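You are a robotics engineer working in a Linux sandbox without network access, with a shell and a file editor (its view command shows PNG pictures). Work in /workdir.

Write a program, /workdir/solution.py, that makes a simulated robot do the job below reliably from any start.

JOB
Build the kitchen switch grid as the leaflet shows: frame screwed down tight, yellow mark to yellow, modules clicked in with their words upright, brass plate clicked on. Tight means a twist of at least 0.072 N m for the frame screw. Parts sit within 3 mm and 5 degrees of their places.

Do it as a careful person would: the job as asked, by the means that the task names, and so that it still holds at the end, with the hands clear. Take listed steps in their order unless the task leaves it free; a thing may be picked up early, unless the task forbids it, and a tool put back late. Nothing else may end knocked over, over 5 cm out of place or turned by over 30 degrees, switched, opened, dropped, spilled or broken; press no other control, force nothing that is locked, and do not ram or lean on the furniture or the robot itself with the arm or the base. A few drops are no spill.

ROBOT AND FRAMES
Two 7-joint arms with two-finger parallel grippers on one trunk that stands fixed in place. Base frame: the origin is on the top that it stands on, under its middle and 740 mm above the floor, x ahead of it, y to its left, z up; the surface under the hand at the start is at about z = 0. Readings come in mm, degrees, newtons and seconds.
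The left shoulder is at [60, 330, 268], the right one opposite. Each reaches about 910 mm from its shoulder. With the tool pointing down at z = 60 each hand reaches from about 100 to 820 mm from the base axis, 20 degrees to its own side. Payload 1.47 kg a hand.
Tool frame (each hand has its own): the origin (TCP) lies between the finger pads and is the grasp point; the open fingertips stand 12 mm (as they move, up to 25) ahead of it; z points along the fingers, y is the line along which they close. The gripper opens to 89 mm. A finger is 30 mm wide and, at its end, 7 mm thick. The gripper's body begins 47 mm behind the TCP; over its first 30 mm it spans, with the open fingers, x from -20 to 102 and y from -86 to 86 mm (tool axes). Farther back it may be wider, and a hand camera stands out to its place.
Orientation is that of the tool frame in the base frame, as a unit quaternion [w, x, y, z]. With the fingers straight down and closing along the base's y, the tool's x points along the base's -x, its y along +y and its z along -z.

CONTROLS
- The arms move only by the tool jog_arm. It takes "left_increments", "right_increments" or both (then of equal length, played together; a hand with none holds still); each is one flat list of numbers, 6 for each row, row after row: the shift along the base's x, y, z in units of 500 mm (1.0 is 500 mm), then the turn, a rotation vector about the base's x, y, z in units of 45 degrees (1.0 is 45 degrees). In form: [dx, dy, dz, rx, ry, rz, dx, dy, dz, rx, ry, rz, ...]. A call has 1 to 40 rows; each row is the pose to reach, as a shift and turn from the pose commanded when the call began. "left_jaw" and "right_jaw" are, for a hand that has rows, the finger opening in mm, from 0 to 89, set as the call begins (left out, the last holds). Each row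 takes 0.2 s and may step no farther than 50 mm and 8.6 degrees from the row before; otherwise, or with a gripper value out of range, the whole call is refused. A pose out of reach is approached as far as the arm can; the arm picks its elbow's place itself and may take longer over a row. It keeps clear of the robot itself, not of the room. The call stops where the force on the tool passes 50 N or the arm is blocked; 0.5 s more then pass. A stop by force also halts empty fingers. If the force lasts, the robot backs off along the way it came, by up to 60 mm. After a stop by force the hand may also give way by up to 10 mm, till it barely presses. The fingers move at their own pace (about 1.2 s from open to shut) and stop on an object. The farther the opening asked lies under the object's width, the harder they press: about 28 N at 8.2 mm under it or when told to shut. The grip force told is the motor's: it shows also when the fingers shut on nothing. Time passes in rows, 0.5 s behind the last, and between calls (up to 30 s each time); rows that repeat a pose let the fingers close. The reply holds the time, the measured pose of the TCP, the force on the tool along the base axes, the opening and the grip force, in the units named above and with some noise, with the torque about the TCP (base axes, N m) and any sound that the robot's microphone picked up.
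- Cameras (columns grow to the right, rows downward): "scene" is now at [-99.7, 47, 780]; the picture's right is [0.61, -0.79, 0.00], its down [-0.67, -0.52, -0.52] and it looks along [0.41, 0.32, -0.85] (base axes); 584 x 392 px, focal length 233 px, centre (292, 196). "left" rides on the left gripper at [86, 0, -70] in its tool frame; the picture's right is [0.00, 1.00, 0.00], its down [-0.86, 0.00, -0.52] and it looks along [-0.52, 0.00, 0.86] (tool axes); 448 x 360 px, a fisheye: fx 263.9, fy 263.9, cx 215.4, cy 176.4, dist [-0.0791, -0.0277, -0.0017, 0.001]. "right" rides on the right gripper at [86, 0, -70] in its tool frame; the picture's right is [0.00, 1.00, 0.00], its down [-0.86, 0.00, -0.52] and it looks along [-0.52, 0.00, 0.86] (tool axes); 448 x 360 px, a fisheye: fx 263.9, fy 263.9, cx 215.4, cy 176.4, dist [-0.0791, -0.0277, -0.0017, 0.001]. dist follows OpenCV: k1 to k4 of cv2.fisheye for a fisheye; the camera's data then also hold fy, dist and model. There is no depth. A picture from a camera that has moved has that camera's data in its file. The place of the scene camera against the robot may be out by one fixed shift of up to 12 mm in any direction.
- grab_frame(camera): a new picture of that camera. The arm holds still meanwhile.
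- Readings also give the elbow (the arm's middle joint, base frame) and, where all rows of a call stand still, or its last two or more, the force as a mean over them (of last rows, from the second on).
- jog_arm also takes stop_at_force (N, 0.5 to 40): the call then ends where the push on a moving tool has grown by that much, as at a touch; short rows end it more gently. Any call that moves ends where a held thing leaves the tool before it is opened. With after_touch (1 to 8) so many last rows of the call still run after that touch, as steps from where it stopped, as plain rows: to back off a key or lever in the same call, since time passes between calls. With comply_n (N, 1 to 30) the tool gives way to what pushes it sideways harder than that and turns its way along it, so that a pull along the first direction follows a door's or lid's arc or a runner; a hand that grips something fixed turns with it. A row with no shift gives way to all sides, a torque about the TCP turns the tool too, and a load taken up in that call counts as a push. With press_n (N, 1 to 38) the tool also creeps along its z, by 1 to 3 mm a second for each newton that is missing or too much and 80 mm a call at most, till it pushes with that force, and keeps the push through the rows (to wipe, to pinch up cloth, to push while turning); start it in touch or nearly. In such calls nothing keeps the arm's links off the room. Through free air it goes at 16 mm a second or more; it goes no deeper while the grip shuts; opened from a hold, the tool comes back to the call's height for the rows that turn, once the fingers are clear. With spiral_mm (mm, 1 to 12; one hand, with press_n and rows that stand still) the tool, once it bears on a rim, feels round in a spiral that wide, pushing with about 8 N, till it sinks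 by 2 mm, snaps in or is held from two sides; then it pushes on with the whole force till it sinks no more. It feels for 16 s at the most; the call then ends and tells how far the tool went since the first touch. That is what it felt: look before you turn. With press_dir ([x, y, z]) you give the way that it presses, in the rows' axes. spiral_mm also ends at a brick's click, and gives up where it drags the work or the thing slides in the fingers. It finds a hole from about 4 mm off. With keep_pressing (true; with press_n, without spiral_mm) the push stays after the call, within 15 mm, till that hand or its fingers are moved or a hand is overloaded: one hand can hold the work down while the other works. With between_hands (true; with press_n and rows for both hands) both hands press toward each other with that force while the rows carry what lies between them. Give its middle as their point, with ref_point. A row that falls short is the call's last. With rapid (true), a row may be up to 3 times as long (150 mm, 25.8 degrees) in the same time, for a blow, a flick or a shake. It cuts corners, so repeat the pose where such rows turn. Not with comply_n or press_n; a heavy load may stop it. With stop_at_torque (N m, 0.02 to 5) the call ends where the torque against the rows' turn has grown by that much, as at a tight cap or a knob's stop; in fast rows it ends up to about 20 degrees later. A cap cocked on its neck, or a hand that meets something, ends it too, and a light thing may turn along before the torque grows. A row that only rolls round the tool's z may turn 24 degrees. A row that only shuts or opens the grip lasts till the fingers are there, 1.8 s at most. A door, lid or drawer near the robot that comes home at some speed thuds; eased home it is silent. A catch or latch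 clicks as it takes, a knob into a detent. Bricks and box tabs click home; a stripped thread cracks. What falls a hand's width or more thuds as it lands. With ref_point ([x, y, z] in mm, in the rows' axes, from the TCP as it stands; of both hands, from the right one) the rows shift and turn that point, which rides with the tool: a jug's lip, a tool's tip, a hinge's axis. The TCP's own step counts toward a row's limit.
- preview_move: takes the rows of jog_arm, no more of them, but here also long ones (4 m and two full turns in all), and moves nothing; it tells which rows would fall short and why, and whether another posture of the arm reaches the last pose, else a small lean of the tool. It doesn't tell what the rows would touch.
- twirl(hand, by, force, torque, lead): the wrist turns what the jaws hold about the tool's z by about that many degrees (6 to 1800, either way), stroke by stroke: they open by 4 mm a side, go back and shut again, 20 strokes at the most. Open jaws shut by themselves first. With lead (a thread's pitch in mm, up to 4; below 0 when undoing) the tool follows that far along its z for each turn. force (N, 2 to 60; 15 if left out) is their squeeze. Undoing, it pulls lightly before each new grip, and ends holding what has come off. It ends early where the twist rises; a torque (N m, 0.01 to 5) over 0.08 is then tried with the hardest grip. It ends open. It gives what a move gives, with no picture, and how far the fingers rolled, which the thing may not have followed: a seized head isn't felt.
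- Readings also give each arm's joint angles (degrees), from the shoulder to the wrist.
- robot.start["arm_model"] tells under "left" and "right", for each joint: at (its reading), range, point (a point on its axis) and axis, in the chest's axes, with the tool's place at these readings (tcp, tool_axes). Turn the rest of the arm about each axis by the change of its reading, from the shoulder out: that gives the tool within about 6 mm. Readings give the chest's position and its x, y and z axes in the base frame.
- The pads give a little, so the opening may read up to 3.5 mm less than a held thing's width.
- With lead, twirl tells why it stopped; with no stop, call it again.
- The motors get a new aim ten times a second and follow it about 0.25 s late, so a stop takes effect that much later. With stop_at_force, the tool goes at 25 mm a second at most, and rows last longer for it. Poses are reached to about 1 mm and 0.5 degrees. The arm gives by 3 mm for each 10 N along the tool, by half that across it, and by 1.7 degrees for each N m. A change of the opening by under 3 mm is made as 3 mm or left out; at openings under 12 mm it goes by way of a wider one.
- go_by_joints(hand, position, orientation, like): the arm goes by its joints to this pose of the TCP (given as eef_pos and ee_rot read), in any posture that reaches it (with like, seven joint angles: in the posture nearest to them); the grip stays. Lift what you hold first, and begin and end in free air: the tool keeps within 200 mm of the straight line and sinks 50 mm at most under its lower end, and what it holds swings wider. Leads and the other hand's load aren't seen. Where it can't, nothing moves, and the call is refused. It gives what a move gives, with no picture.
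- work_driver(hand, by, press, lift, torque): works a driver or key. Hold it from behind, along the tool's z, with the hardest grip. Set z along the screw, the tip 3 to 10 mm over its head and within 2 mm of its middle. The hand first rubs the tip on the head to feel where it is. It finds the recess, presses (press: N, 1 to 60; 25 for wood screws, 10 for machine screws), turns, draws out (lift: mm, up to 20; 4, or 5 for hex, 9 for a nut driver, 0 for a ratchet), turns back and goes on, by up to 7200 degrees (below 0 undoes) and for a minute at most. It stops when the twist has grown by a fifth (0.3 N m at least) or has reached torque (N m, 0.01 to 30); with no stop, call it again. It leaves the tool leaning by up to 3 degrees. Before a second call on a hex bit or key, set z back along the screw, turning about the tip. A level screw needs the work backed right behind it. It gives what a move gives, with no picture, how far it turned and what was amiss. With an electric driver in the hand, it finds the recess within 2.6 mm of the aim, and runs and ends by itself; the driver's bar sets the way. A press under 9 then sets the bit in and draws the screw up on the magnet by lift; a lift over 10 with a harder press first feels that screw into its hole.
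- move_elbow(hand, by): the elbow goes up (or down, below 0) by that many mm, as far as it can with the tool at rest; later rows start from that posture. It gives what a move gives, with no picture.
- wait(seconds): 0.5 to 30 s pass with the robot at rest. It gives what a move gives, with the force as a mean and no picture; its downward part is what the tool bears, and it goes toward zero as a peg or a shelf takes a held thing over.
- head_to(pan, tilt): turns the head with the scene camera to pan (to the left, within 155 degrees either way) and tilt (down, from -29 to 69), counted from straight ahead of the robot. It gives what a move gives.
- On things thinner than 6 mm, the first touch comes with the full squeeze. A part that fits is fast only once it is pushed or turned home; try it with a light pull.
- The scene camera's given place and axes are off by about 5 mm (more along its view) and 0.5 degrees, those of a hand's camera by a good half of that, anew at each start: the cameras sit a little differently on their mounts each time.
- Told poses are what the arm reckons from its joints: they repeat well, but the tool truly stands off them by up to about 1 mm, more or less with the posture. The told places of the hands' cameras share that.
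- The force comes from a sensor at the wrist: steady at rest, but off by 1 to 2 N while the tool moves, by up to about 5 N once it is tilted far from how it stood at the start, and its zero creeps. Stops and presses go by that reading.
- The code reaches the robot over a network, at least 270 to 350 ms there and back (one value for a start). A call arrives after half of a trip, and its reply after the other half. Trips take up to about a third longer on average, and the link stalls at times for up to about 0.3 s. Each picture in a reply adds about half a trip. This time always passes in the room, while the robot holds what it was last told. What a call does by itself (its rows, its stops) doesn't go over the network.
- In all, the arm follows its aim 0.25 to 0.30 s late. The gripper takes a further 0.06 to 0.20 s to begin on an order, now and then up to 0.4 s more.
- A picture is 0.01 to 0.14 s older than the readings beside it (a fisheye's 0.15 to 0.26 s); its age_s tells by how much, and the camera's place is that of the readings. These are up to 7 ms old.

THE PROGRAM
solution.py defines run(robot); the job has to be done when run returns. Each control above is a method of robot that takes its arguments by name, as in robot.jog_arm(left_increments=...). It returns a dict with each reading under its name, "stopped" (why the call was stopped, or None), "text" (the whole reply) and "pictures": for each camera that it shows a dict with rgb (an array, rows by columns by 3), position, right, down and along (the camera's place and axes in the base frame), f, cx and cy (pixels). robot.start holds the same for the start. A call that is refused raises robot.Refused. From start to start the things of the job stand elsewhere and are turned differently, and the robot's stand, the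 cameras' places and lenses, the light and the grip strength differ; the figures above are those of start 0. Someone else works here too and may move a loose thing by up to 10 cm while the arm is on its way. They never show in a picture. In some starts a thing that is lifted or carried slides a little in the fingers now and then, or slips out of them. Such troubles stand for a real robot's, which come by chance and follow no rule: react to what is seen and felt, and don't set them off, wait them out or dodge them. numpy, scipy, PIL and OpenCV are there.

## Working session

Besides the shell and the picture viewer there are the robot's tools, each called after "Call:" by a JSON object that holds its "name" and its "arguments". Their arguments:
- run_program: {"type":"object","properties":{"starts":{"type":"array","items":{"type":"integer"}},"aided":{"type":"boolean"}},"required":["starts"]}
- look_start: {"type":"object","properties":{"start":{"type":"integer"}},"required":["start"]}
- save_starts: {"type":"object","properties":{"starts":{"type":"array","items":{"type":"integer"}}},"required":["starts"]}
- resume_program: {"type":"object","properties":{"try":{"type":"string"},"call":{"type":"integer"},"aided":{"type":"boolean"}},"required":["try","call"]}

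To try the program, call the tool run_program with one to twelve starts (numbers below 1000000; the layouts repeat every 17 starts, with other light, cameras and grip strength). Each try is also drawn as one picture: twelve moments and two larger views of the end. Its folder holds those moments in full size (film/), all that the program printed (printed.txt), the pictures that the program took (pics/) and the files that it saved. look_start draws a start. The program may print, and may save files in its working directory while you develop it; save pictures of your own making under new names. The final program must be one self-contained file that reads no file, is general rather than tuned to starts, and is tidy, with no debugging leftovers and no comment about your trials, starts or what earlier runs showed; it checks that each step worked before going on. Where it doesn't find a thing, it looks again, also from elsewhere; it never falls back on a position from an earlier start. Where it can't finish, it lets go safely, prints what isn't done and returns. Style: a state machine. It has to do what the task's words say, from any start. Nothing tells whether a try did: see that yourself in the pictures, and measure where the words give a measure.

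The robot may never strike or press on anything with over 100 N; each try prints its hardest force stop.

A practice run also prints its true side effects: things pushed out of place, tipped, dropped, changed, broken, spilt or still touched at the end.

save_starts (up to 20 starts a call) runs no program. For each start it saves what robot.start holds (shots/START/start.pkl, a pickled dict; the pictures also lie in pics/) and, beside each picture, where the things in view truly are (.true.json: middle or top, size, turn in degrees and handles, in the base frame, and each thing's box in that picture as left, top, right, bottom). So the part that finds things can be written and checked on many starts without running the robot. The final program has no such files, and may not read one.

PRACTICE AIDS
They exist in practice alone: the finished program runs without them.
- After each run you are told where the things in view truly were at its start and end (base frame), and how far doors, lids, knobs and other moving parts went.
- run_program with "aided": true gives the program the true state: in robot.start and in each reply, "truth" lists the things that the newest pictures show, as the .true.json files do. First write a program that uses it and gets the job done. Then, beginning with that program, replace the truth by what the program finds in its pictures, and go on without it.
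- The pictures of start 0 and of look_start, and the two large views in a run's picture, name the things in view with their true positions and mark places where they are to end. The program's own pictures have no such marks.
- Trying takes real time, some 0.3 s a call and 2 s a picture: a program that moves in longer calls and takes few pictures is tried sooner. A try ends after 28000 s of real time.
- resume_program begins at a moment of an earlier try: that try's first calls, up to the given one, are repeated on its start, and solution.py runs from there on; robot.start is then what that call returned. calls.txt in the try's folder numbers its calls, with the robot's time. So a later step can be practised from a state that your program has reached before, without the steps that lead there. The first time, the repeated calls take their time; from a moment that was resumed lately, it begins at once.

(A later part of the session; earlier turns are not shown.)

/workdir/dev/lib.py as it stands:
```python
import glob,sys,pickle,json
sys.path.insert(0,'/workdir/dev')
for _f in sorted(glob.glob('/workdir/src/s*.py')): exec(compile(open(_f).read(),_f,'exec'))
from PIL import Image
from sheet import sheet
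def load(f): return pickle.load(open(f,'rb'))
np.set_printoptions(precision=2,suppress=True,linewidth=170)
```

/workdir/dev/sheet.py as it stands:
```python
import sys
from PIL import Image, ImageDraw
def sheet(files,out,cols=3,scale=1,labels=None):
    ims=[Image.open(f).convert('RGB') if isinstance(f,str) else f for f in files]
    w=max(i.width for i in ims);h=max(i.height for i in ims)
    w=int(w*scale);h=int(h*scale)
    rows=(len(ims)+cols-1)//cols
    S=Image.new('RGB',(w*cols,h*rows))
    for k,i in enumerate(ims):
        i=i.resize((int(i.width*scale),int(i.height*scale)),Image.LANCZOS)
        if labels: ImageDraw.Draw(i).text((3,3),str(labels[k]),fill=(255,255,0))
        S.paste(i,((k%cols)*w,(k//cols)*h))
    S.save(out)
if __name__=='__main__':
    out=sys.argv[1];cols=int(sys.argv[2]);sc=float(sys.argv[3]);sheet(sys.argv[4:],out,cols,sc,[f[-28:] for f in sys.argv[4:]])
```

Call:
{"name": "run_program", "arguments": {"starts": [14,15,16], "aided": true}}

```text
start 14: the program ran to its end; ended at 99 s after 47 calls; force stops 0; side effects: none; picture: runs/026_start14/film.png
truly, at the start (base frame, mm): grid frame middle [250.0, 354.0, 28.0], turned -98.0 degrees; frame screw middle [503.0, 152.0, 3.0], turned 54.0 degrees; frame screw middle [219.0, -90.0, 3.0], turned -25.0 degrees; oven switch middle [132.0, -189.0, 13.0], turned -151.0 degrees; hob switch middle [306.0, -152.0, 13.0], turned -20.0 degrees; fridge switch middle [161.0, 68.0, 13.0], turned -25.0 degrees; neon indicator middle [263.0, -24.0, 13.0], turned 94.0 degrees; fuse module middle [179.0, 176.0, 12.0], turned 40.0 degrees; fuse module middle [178.0, -19.0, 12.0], turned -80.0 degrees; brass cover plate middle [460.0, 401.0, 27.0], turned -101.0 degrees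; batten rest middle [460.0, 401.0, 11.0], turned -101.0 degrees; leaflet middle [650.0, 77.0, 133.0], turned -86.0 degrees; batten rest middle [250.0, 354.0, 11.0], turned -98.0 degrees; screw block middle [415.0, -65.0, 10.0], turned -90.0 degrees; cross screwdriver middle [391.0, -297.0, 15.0], turned -9.0 degrees
truly, at the end (base frame, mm): grid frame middle [250.0, 354.0, 28.0], turned -98.0 degrees; frame screw middle [503.0, 152.0, 3.0], turned 54.0 degrees; frame screw middle [219.0, -90.0, 3.0], turned -25.0 degrees; oven switch middle [132.0, -189.0, 13.0], turned -151.0 degrees; hob switch middle [306.0, -152.0, 13.0], turned -20.0 degrees; fridge switch middle [161.0, 68.0, 13.0], turned -25.0 degrees; neon indicator middle [263.0, -24.0, 13.0], turned 94.0 degrees; fuse module middle [179.0, 176.0, 12.0], turned 40.0 degrees; fuse module middle [178.0, -19.0, 12.0], turned -80.0 degrees; brass cover plate middle [460.0, 401.0, 27.0], turned -101.0 degrees; batten rest middle [460.0, 401.0, 11.0], turned -101.0 degrees; batten rest middle [250.0, 354.0, 11.0], turned -98.0 degrees; cross screwdriver middle [391.0, -297.0, 15.0], turned -9.0 degrees

start 15: the program ran to its end; ended at 90 s after 45 calls; force stops 0; side effects: none; picture: runs/026_start15/film.png
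truly, at the start (base frame, mm): grid frame middle [221.0, 478.0, 28.0], turned -70.0 degrees; frame screw middle [331.0, -29.0, 3.0], turned -77.0 degrees; frame screw middle [255.0, -124.0, 4.0], turned 164.0 degrees; oven switch middle [499.0, 118.0, 13.0], turned 82.0 degrees; hob switch middle [180.0, 92.0, 13.0], turned -23.0 degrees; fridge switch middle [121.0, -1.0, 13.0], turned 112.0 degrees; neon indicator middle [483.0, -71.0, 13.0], turned 51.0 degrees; fuse module middle [262.0, 57.0, 12.0], turned 101.0 degrees; fuse module middle [431.0, 109.0, 13.0], turned 81.0 degrees; brass cover plate middle [473.0, 491.0, 27.0], turned -73.0 degrees; leaflet middle [643.0, 137.0, 133.0], turned -91.0 degrees; screw block middle [415.0, 35.0, 10.0], turned -90.0 degrees; cross screwdriver middle [347.0, -169.0, 15.0], turned -1.0 degrees; batten rest middle [221.0, 478.0, 11.0], turned -70.0 degrees; batten rest middle [473.0, 491.0, 11.0], turned -73.0 degrees
truly, at the end (base frame, mm): grid frame middle [221.0, 478.0, 28.0], turned -70.0 degrees; frame screw middle [331.0, -29.0, 3.0], turned -77.0 degrees; oven switch middle [499.0, 118.0, 13.0], turned 82.0 degrees; hob switch middle [180.0, 92.0, 13.0], turned -23.0 degrees; fridge switch middle [121.0, -1.0, 13.0], turned 112.0 degrees; neon indicator middle [483.0, -71.0, 13.0], turned 51.0 degrees; fuse module middle [262.0, 57.0, 12.0], turned 101.0 degrees; fuse module middle [431.0, 109.0, 13.0], turned 81.0 degrees; brass cover plate middle [473.0, 491.0, 27.0], turned -73.0 degrees; batten rest middle [473.0, 491.0, 11.0], turned -73.0 degrees; batten rest middle [221.0, 478.0, 11.0], turned -70.0 degrees; cross screwdriver middle [347.0, -169.0, 15.0], turned -1.0 degrees
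  ! survey left [130. 330.   0.] out of reach of the left arm
  ! survey right [130. 330.   0.] out of reach of the right arm

start 16: the program ran to its end; ended at 92 s after 45 calls; force stops 0; side effects: none; picture: runs/026_start16/film.png
truly, at the start (base frame, mm): grid frame middle [190.0, 140.0, 28.0], turned -59.0 degrees; frame screw middle [217.0, -159.0, 3.0], turned -145.0 degrees; frame screw middle [464.0, -392.0, 3.0], turned 2.0 degrees; oven switch middle [498.0, -164.0, 13.0], turned 4.0 degrees; hob switch middle [347.0, -209.0, 13.0], turned 5.0 degrees; fridge switch middle [146.0, -137.0, 13.0], turned -40.0 degrees; neon indicator middle [271.0, -369.0, 13.0], turned -97.0 degrees; fuse module middle [201.0, -325.0, 12.0], turned 75.0 degrees; fuse module middle [342.0, -288.0, 12.0], turned 47.0 degrees; brass cover plate middle [503.0, 188.0, 27.0], turned -99.0 degrees; leaflet middle [647.0, -172.0, 133.0], turned -89.0 degrees; screw block middle [415.0, -265.0, 10.0], turned -90.0 degrees; cross screwdriver middle [237.0, -454.0, 15.0], turned 1.0 degrees; batten rest middle [503.0, 188.0, 11.0], turned -99.0 degrees; batten rest middle [190.0, 140.0, 11.0], turned -59.0 degrees
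truly, at the end (base frame, mm): grid frame middle [190.0, 140.0, 28.0], turned -59.0 degrees; frame screw middle [217.0, -159.0, 3.0], turned -145.0 degrees; frame screw middle [464.0, -392.0, 3.0], turned 2.0 degrees; oven switch middle [498.0, -164.0, 13.0], turned 4.0 degrees; hob switch middle [347.0, -209.0, 13.0], turned 5.0 degrees; fridge switch middle [146.0, -137.0, 13.0], turned -40.0 degrees; neon indicator middle [271.0, -369.0, 13.0], turned -97.0 degrees; fuse module middle [201.0, -325.0, 12.0], turned 75.0 degrees; fuse module middle [342.0, -288.0, 12.0], turned 47.0 degrees; brass cover plate middle [503.0, 188.0, 27.0], turned -99.0 degrees; cross screwdriver middle [237.0, -454.0, 15.0], turned 1.0 degrees; screw block middle [415.0, -265.0, 10.0], turned -90.0 degrees; masking tape middle [690.0, 530.0, 13.0], turned -90.0 degrees; batten rest middle [503.0, 188.0, 11.0], turned -99.0 degrees
```

```bash
cd /workdir; for d in runs/025* runs/026*; do echo $d $(stat -c %y $d/001_survey.pkl | cut -c12-19) $(stat -c %y $d/*scene.pkl | cut -c12-19); done
```

```text
runs/025_start1 13:55:00 13:56:20
runs/025_start10 13:54:24 13:56:07
runs/025_start11 13:54:58 13:56:21
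runs/025_start12 13:54:25 13:55:58
runs/025_start13 13:54:24 13:55:55
runs/025_start2 13:54:42 13:56:06
runs/025_start3 13:54:40 13:56:11
runs/025_start4 13:54:42 13:56:20
runs/025_start5 13:54:25 13:55:45
runs/025_start6 13:54:42 13:56:04
runs/025_start7 13:55:01 13:56:36
runs/025_start9 13:55:01 13:56:22
runs/026_start14 13:57:03 13:58:37
runs/026_start15 13:57:07 13:58:30
runs/026_start16 13:57:01 13:58:29
```

```bash
cd /workdir && mkdir -p sv && for d in runs/024_* runs/025_* runs/026_*; do n=${d##*start}; ln -sfn ../$d sv/$n; done; cd dev; python3 - <<'E'
from lib import *
ims=[];lab=[]
for s in range(17):
    fs=sorted(glob.glob(f'../sv/{s}/*survey.pkl'))
    # the view with most modules
    best=max(fs,key=lambda f:sum(('switch' in t['name'] or 'module' in t['name'] or 'screw' in t['name']) and np.hypot(*(np.array(t['centre'][:2])-load(f)['position'][:2]))<170 for t in load(f)['truth']))
    ims.append(Image.fromarray(load(best)['rgb']).rotate(180));lab.append(best[6:])
sheet(ims,'a.png',5,1,lab)
print(load(best)['truth'][:3])
E
```

```text
[{'name': 'grid frame', 'centre': [190.0, 140.0, 28.0], 'size': [146.0, 146.0, 12.0], 'yaw': -59.0, 'tilt': 0, 'foot_top_z': [22.0, 34.0]}, {'name': 'frame screw', 'centre': [217.0, -159.0, 3.0], 'size': [9.0, 9.0, 24.0], 'yaw': -145.0, 'tilt': 83, 'foot_top_z': [-4.0, 10.0]}, {'name': 'frame screw', 'centre': [464.0, -392.0, 3.0], 'size': [9.0, 9.0, 24.0], 'yaw': 2.0, 'tilt': 83, 'foot_top_z': [-4.0, 10.0]}]
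```

View /workdir/dev/a.png

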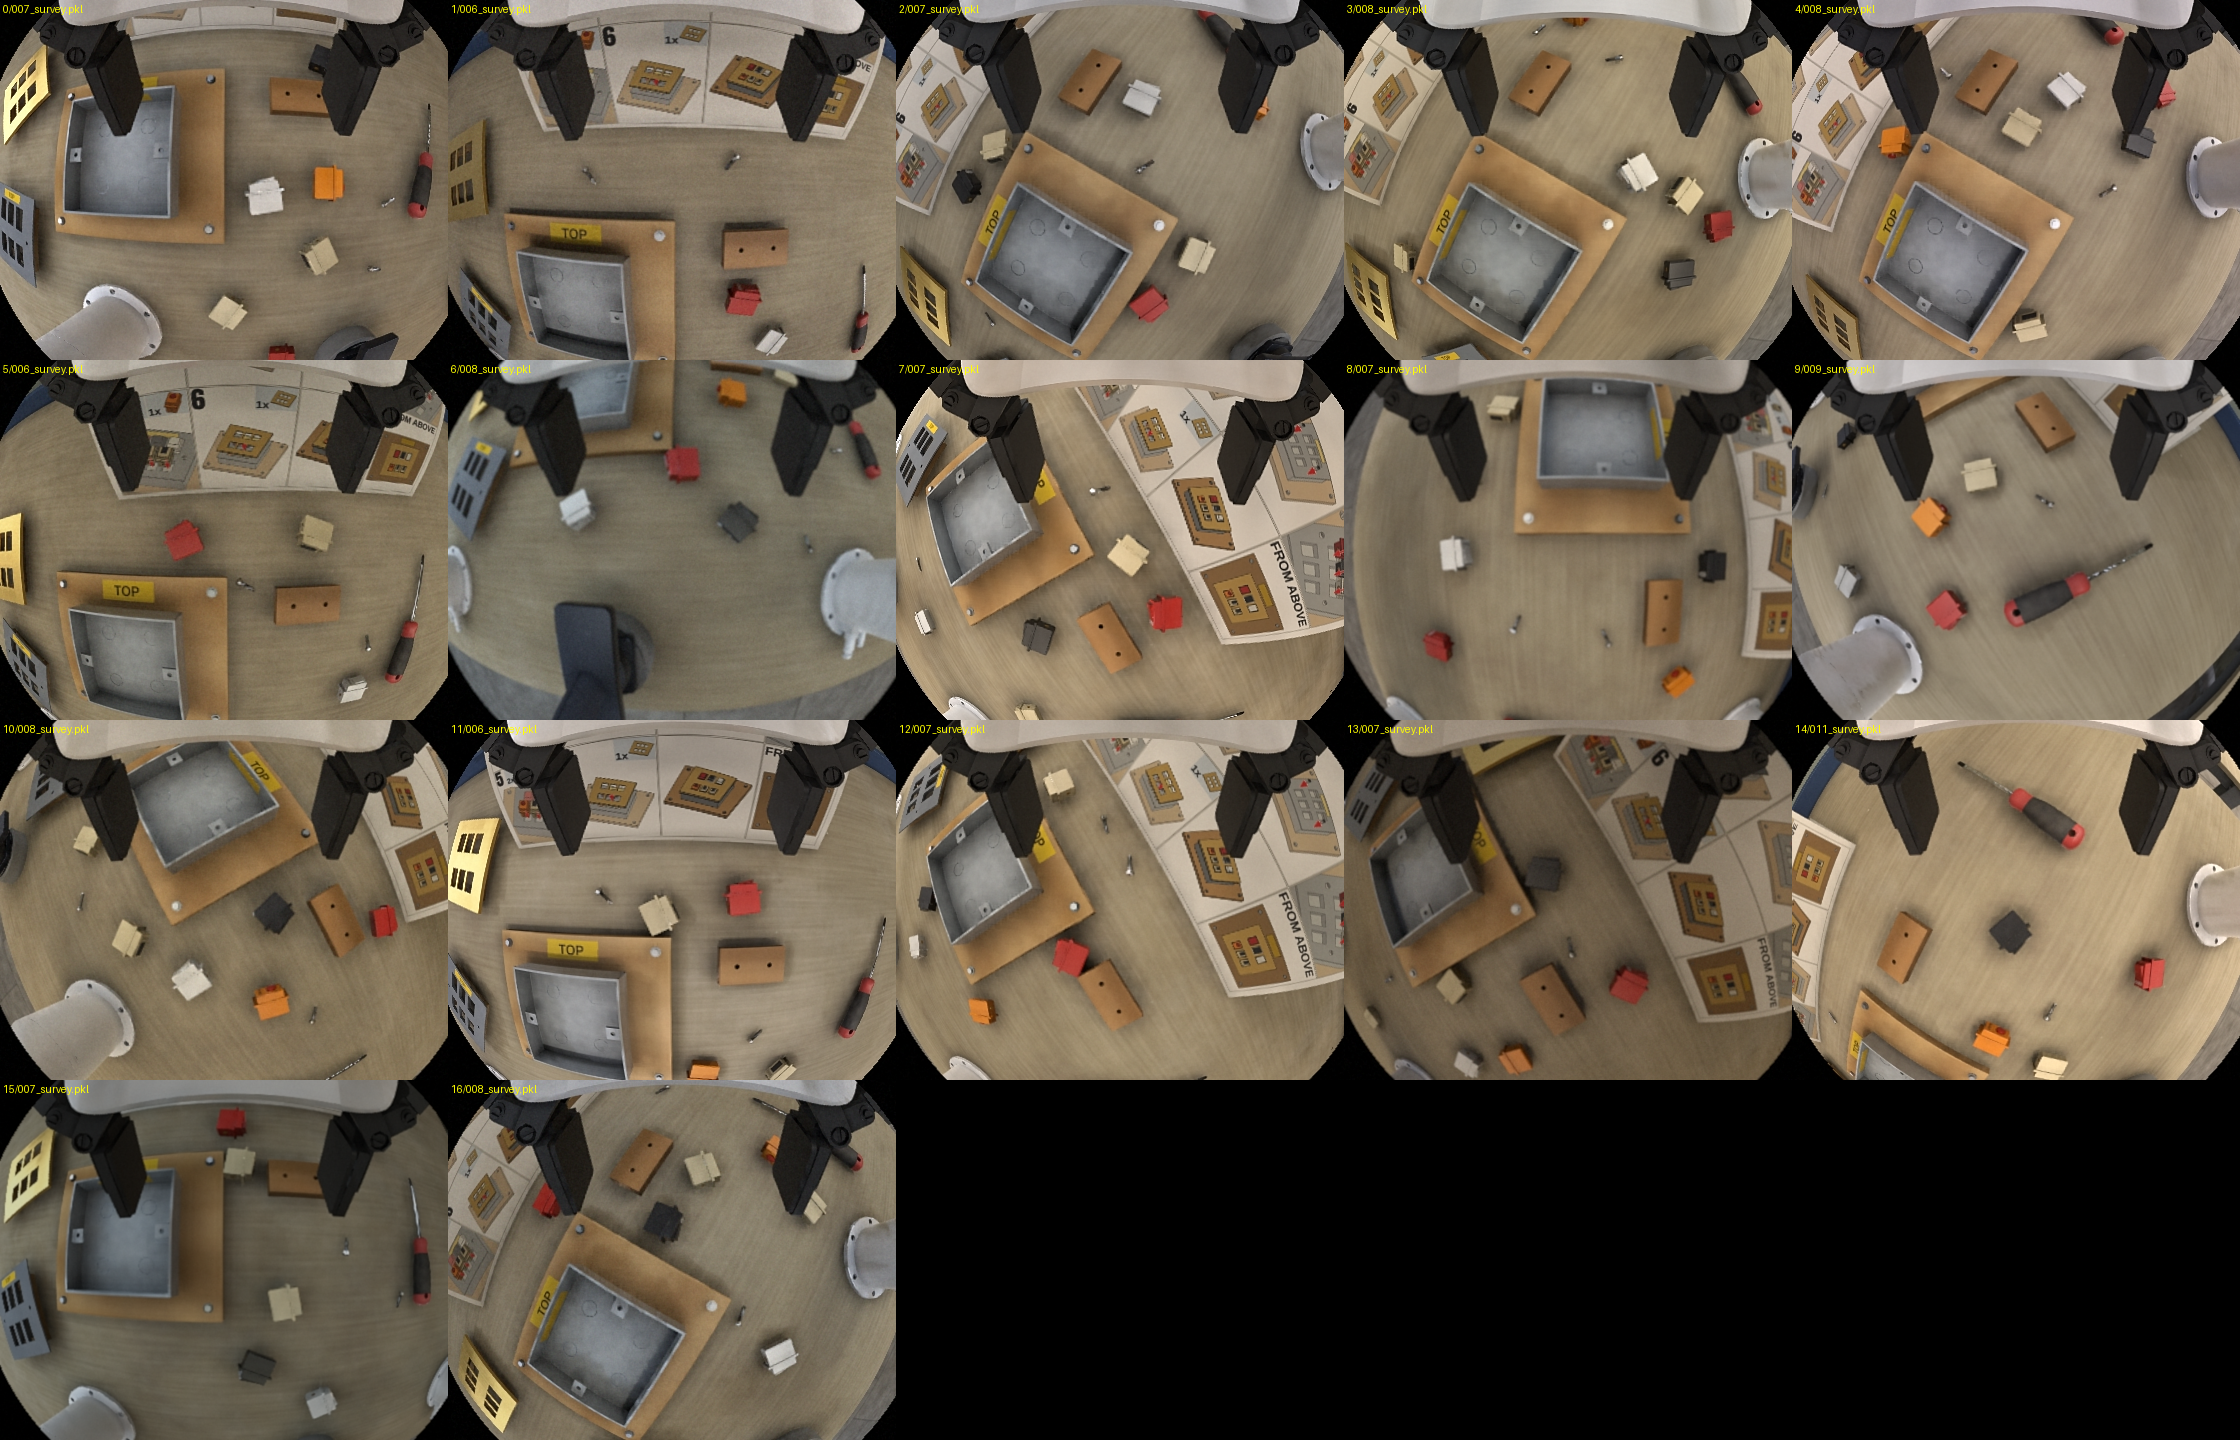

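```bash
cd /workdir/dev && cat t2.py t3.py | cut -c1-260; python3 - <<'E'
from lib import *
ims=[]
for s in range(17):
    st=load(f'../shots/{s}/start.pkl');ims.append(Image.fromarray(st['pictures']['scene']['rgb']))
sheet(ims,'a.png',5,.8,list(range(17)))
print({k:v for k,v in st['pictures']['left'].items() if k!='rgb'})
E
```

```text
from vis import *
V=[View(load(f)) for f in sorted(glob.glob('../runs/004_start1/*box.pkl'))]
def box(m,v):
    a=m['a'];i=m['i']
    S=rect(-a,a,-a,a,m['z'])+rect(-i,i,-i,i,m['z'])+rect(m['bx0'],m['bx1'],m['by0'],m['by1'],m['bz'])
    P,T=segs(S,[14]*12);L=[(P,T)]
    for s in(-1,1):
        L.append(circ(s*m['hx'],0,m['lz'],m['hr'],8))
        L.append(segs(rect(s*m['lx'],s*i,-m['ly'],m['ly'],m['lz']),[3]*4))
    return place(np.vstack([l[0] for l in L]),np.vstack([l[1] for l in L]),m['x'],m['y'],m['yaw'])
x0=dict(x=337,y=47,yaw=-90,a=69,i=67,z=57,bx0=-115,bx1=115,by0=-100,by1=100,bz=18,hx=56,hr=2.2,lz=53,lx=48,ly=8)
x,cal=bundle(V,box,x0,['x','y','yaw','z','bz'],(12,8,6))
x,cal=bundle(V,box,x,list(x0),(6,4,2,1.5,1.5,1.2),cal0=cal)
np.save('calR.npy',cal)
ims=[draw(v,box(x,v)[0],2,10) for v in V[1:4]]
x,cal=bundle(V,box,x,list(x0),(1.5,1.2),cal0=cal,calfree=9)
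def frame(m,v):
    a=m['a'];S=rect(-a,a,-a,a,m['z']);n=[14]*4
    for i in(-1,0,1):
        for j in(-1,1):
            S+=rect(i*m['px']-m['w'],i*m['px']+m['w'],j*m['py']-m['h']+m['oy'],j*m['py']+m['h']+m['oy'],m['z']);n+=[4]*4
    L=[segs(S,n)]
    if 'hx' in m:
        for s in(-1,1):L.append(circ(s*m['hx'],0,m['z'],m['hr'],8))
    return place(np.vstack([l[0] for l in L]),np.vstack([l[1] for l in L]),m['x'],m['y'],m['yaw'])
V=[View(load(f)) for f in sorted(glob.glob('../runs/004_start1/*frame.pkl'))]
x0=dict(x=241,y=287,yaw=-120,a=73,z=34,px=31,py=31,w=11,h=18.2,oy=0,hx=56,hr=3)
x,cal=bundle(V,frame,x0,['x','y','yaw'],(10,7,5))
x,cal=bundle(V,frame,x,[k for k in x0 if k!='a'],(3,2,1.5),cal0=cal)
ims+=[draw(V[0],frame(x,0)[0],2,10)]
V=[View(load(f)) for f in sorted(glob.glob('../runs/004_start1/*plate.pkl'))]
x0=dict(x=505,y=286,yaw=-80,a=73,z=31,px=31,py=31,w=12,h=16.5,oy=0)
x,cal=bundle(V,frame,x0,['x','y','yaw'],(8,5,3),cal0=cal)
x,cal=bundle(V,frame,x,[k for k in x0],(3,2,1.5),cal0=cal)
np.save('calL.npy',cal)
ims+=[draw(v,frame(x,0)[0],2,10) for v in V[:2]]
sheet(ims,'a.png',3)
from vis import *
V=[View(load(f)) for f in sorted(glob.glob('../runs/004_start1/*box.pkl'))]
def box(m,v):
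    a=m['a'];i=m['i']
    S=rect(-a,a,-a,a,m['z'])+rect(m['bx0'],m['bx1'],m['by0'],m['by1'],m['bz'])
    P,T=segs(S,[14]*8);L=[(P,T)]
    for s in(-1,1):
        L.append(circ(s*m['hx'],0,m['lz'],2.,8))
    return place(np.vstack([l[0] for l in L]),np.vstack([l[1] for l in L]),m['x'],m['y'],m['yaw'])
x0=dict(x=339.5,y=50.6,yaw=-90,a=67.3,i=67,z=58,bx0=-118,bx1=121,by0=-101,by1=107,bz=18,hx=56,lz=50)
x,cal=bundle(V,box,x0,['x','y','bx0','bx1','by0','by1','bz','lz','a','hx'],(5,3,2,1.5,1.5),cal0=np.load('calR.npy'))
np.save('calR.npy',cal)
def module(m,v):
    B=[(m['bw'],m['bl'],m['b0'],0),(m['fw'],m['fl'],0,m['ft']),(m['hw'],m['hl'],m['ft'],m['ht'])]
    a=np.radians(m['yaw']);t=np.radians(m['tilt'])
    ez=np.array([np.cos(a)*np.cos(t),np.sin(a)*np.cos(t),np.sin(t)]);ey=np.array([-np.sin(a),np.cos(a),0]);ex=np.cross(ey,ez)
    R=np.c_[ex,ey,ez];o=np.array([m['x'],m['y'],m['z']])
    S=[]
    for w,l,z0,z1 in B:
        r0=rect(-w,w,-l,l,z0);r1=rect(-w,w,-l,l,z1);S+=r0+r1+[(p[0],q[0]) for p,q in zip(r0,r1)]
    P,T=segs(S,[6]*len(S))
    if not hasattr(v,'vis'):
        c=(v.pos-o)@R;D=c-P;D/=np.linalg.norm(D,axis=1)[:,None];vis=np.ones(len(P),bool)
        for w,l,z0,z1 in B:
            lo=np.array([-w,-l,z0])+.15;hi=np.array([w,l,z1])-.15;t0=(lo-P)/D;t1=(hi-P)/D
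            vis&=~(np.minimum(t0,t1).max(1)<np.maximum(t0,t1).min(1))|(np.maximum(t0,t1).min(1)<0)
        v.vis=vis
    return P[v.vis]@R.T+o,T[v.vis]@R.T
V=[View(load(f),cal) for f in sorted(glob.glob('../runs/004_start1/*oven.pkl'))]
m=dict(x=354,y=-154,z=13,yaw=-14,tilt=7,bw=10.3,bl=17.8,b0=-22,fw=13,fl=21,ft=2.4,hw=11.3,hl=15.8,ht=12)
m,_=bundle(V,module,m,['x','y','z','yaw','tilt'],(6,4,3),calfree=0,cal0=cal)
for v in V: del v.vis
m,_=bundle(V,module,m,list(m),(2.5,2,1.5,1.5),calfree=0,cal0=cal)
ims=[draw(v,module(m,v)[0],4,12) for v in V]
for f in sorted(glob.glob('../runs/004_start1/*screw.pkl')):
    ims.append(Image.fromarray(View(load(f),cal).ortho([501,34,3.5],-Y,X,20,20,.1)))
ims.append(Image.fromarray(View(load('../runs/005_start1/047_side.pkl'),cal).ortho([517,-137,3.5],-Y,X,20,20,.1)))
sheet(ims,'a.png',4)
{'position': array([368.7, -86.6, 334. ]), 'right': array([ 0.,  1., -0.]), 'down': array([ 0.86, -0.  ,  0.52]), 'along': array([ 0.52, -0.  , -0.86]), 'f': 263.9, 'cx': 215.4, 'cy': 176.4, 'fy': 263.9, 'dist': array([-0.08, -0.03, -0.  ,  0.  ]), 'model': 'fisheye', 'age_s': 0.169}
```

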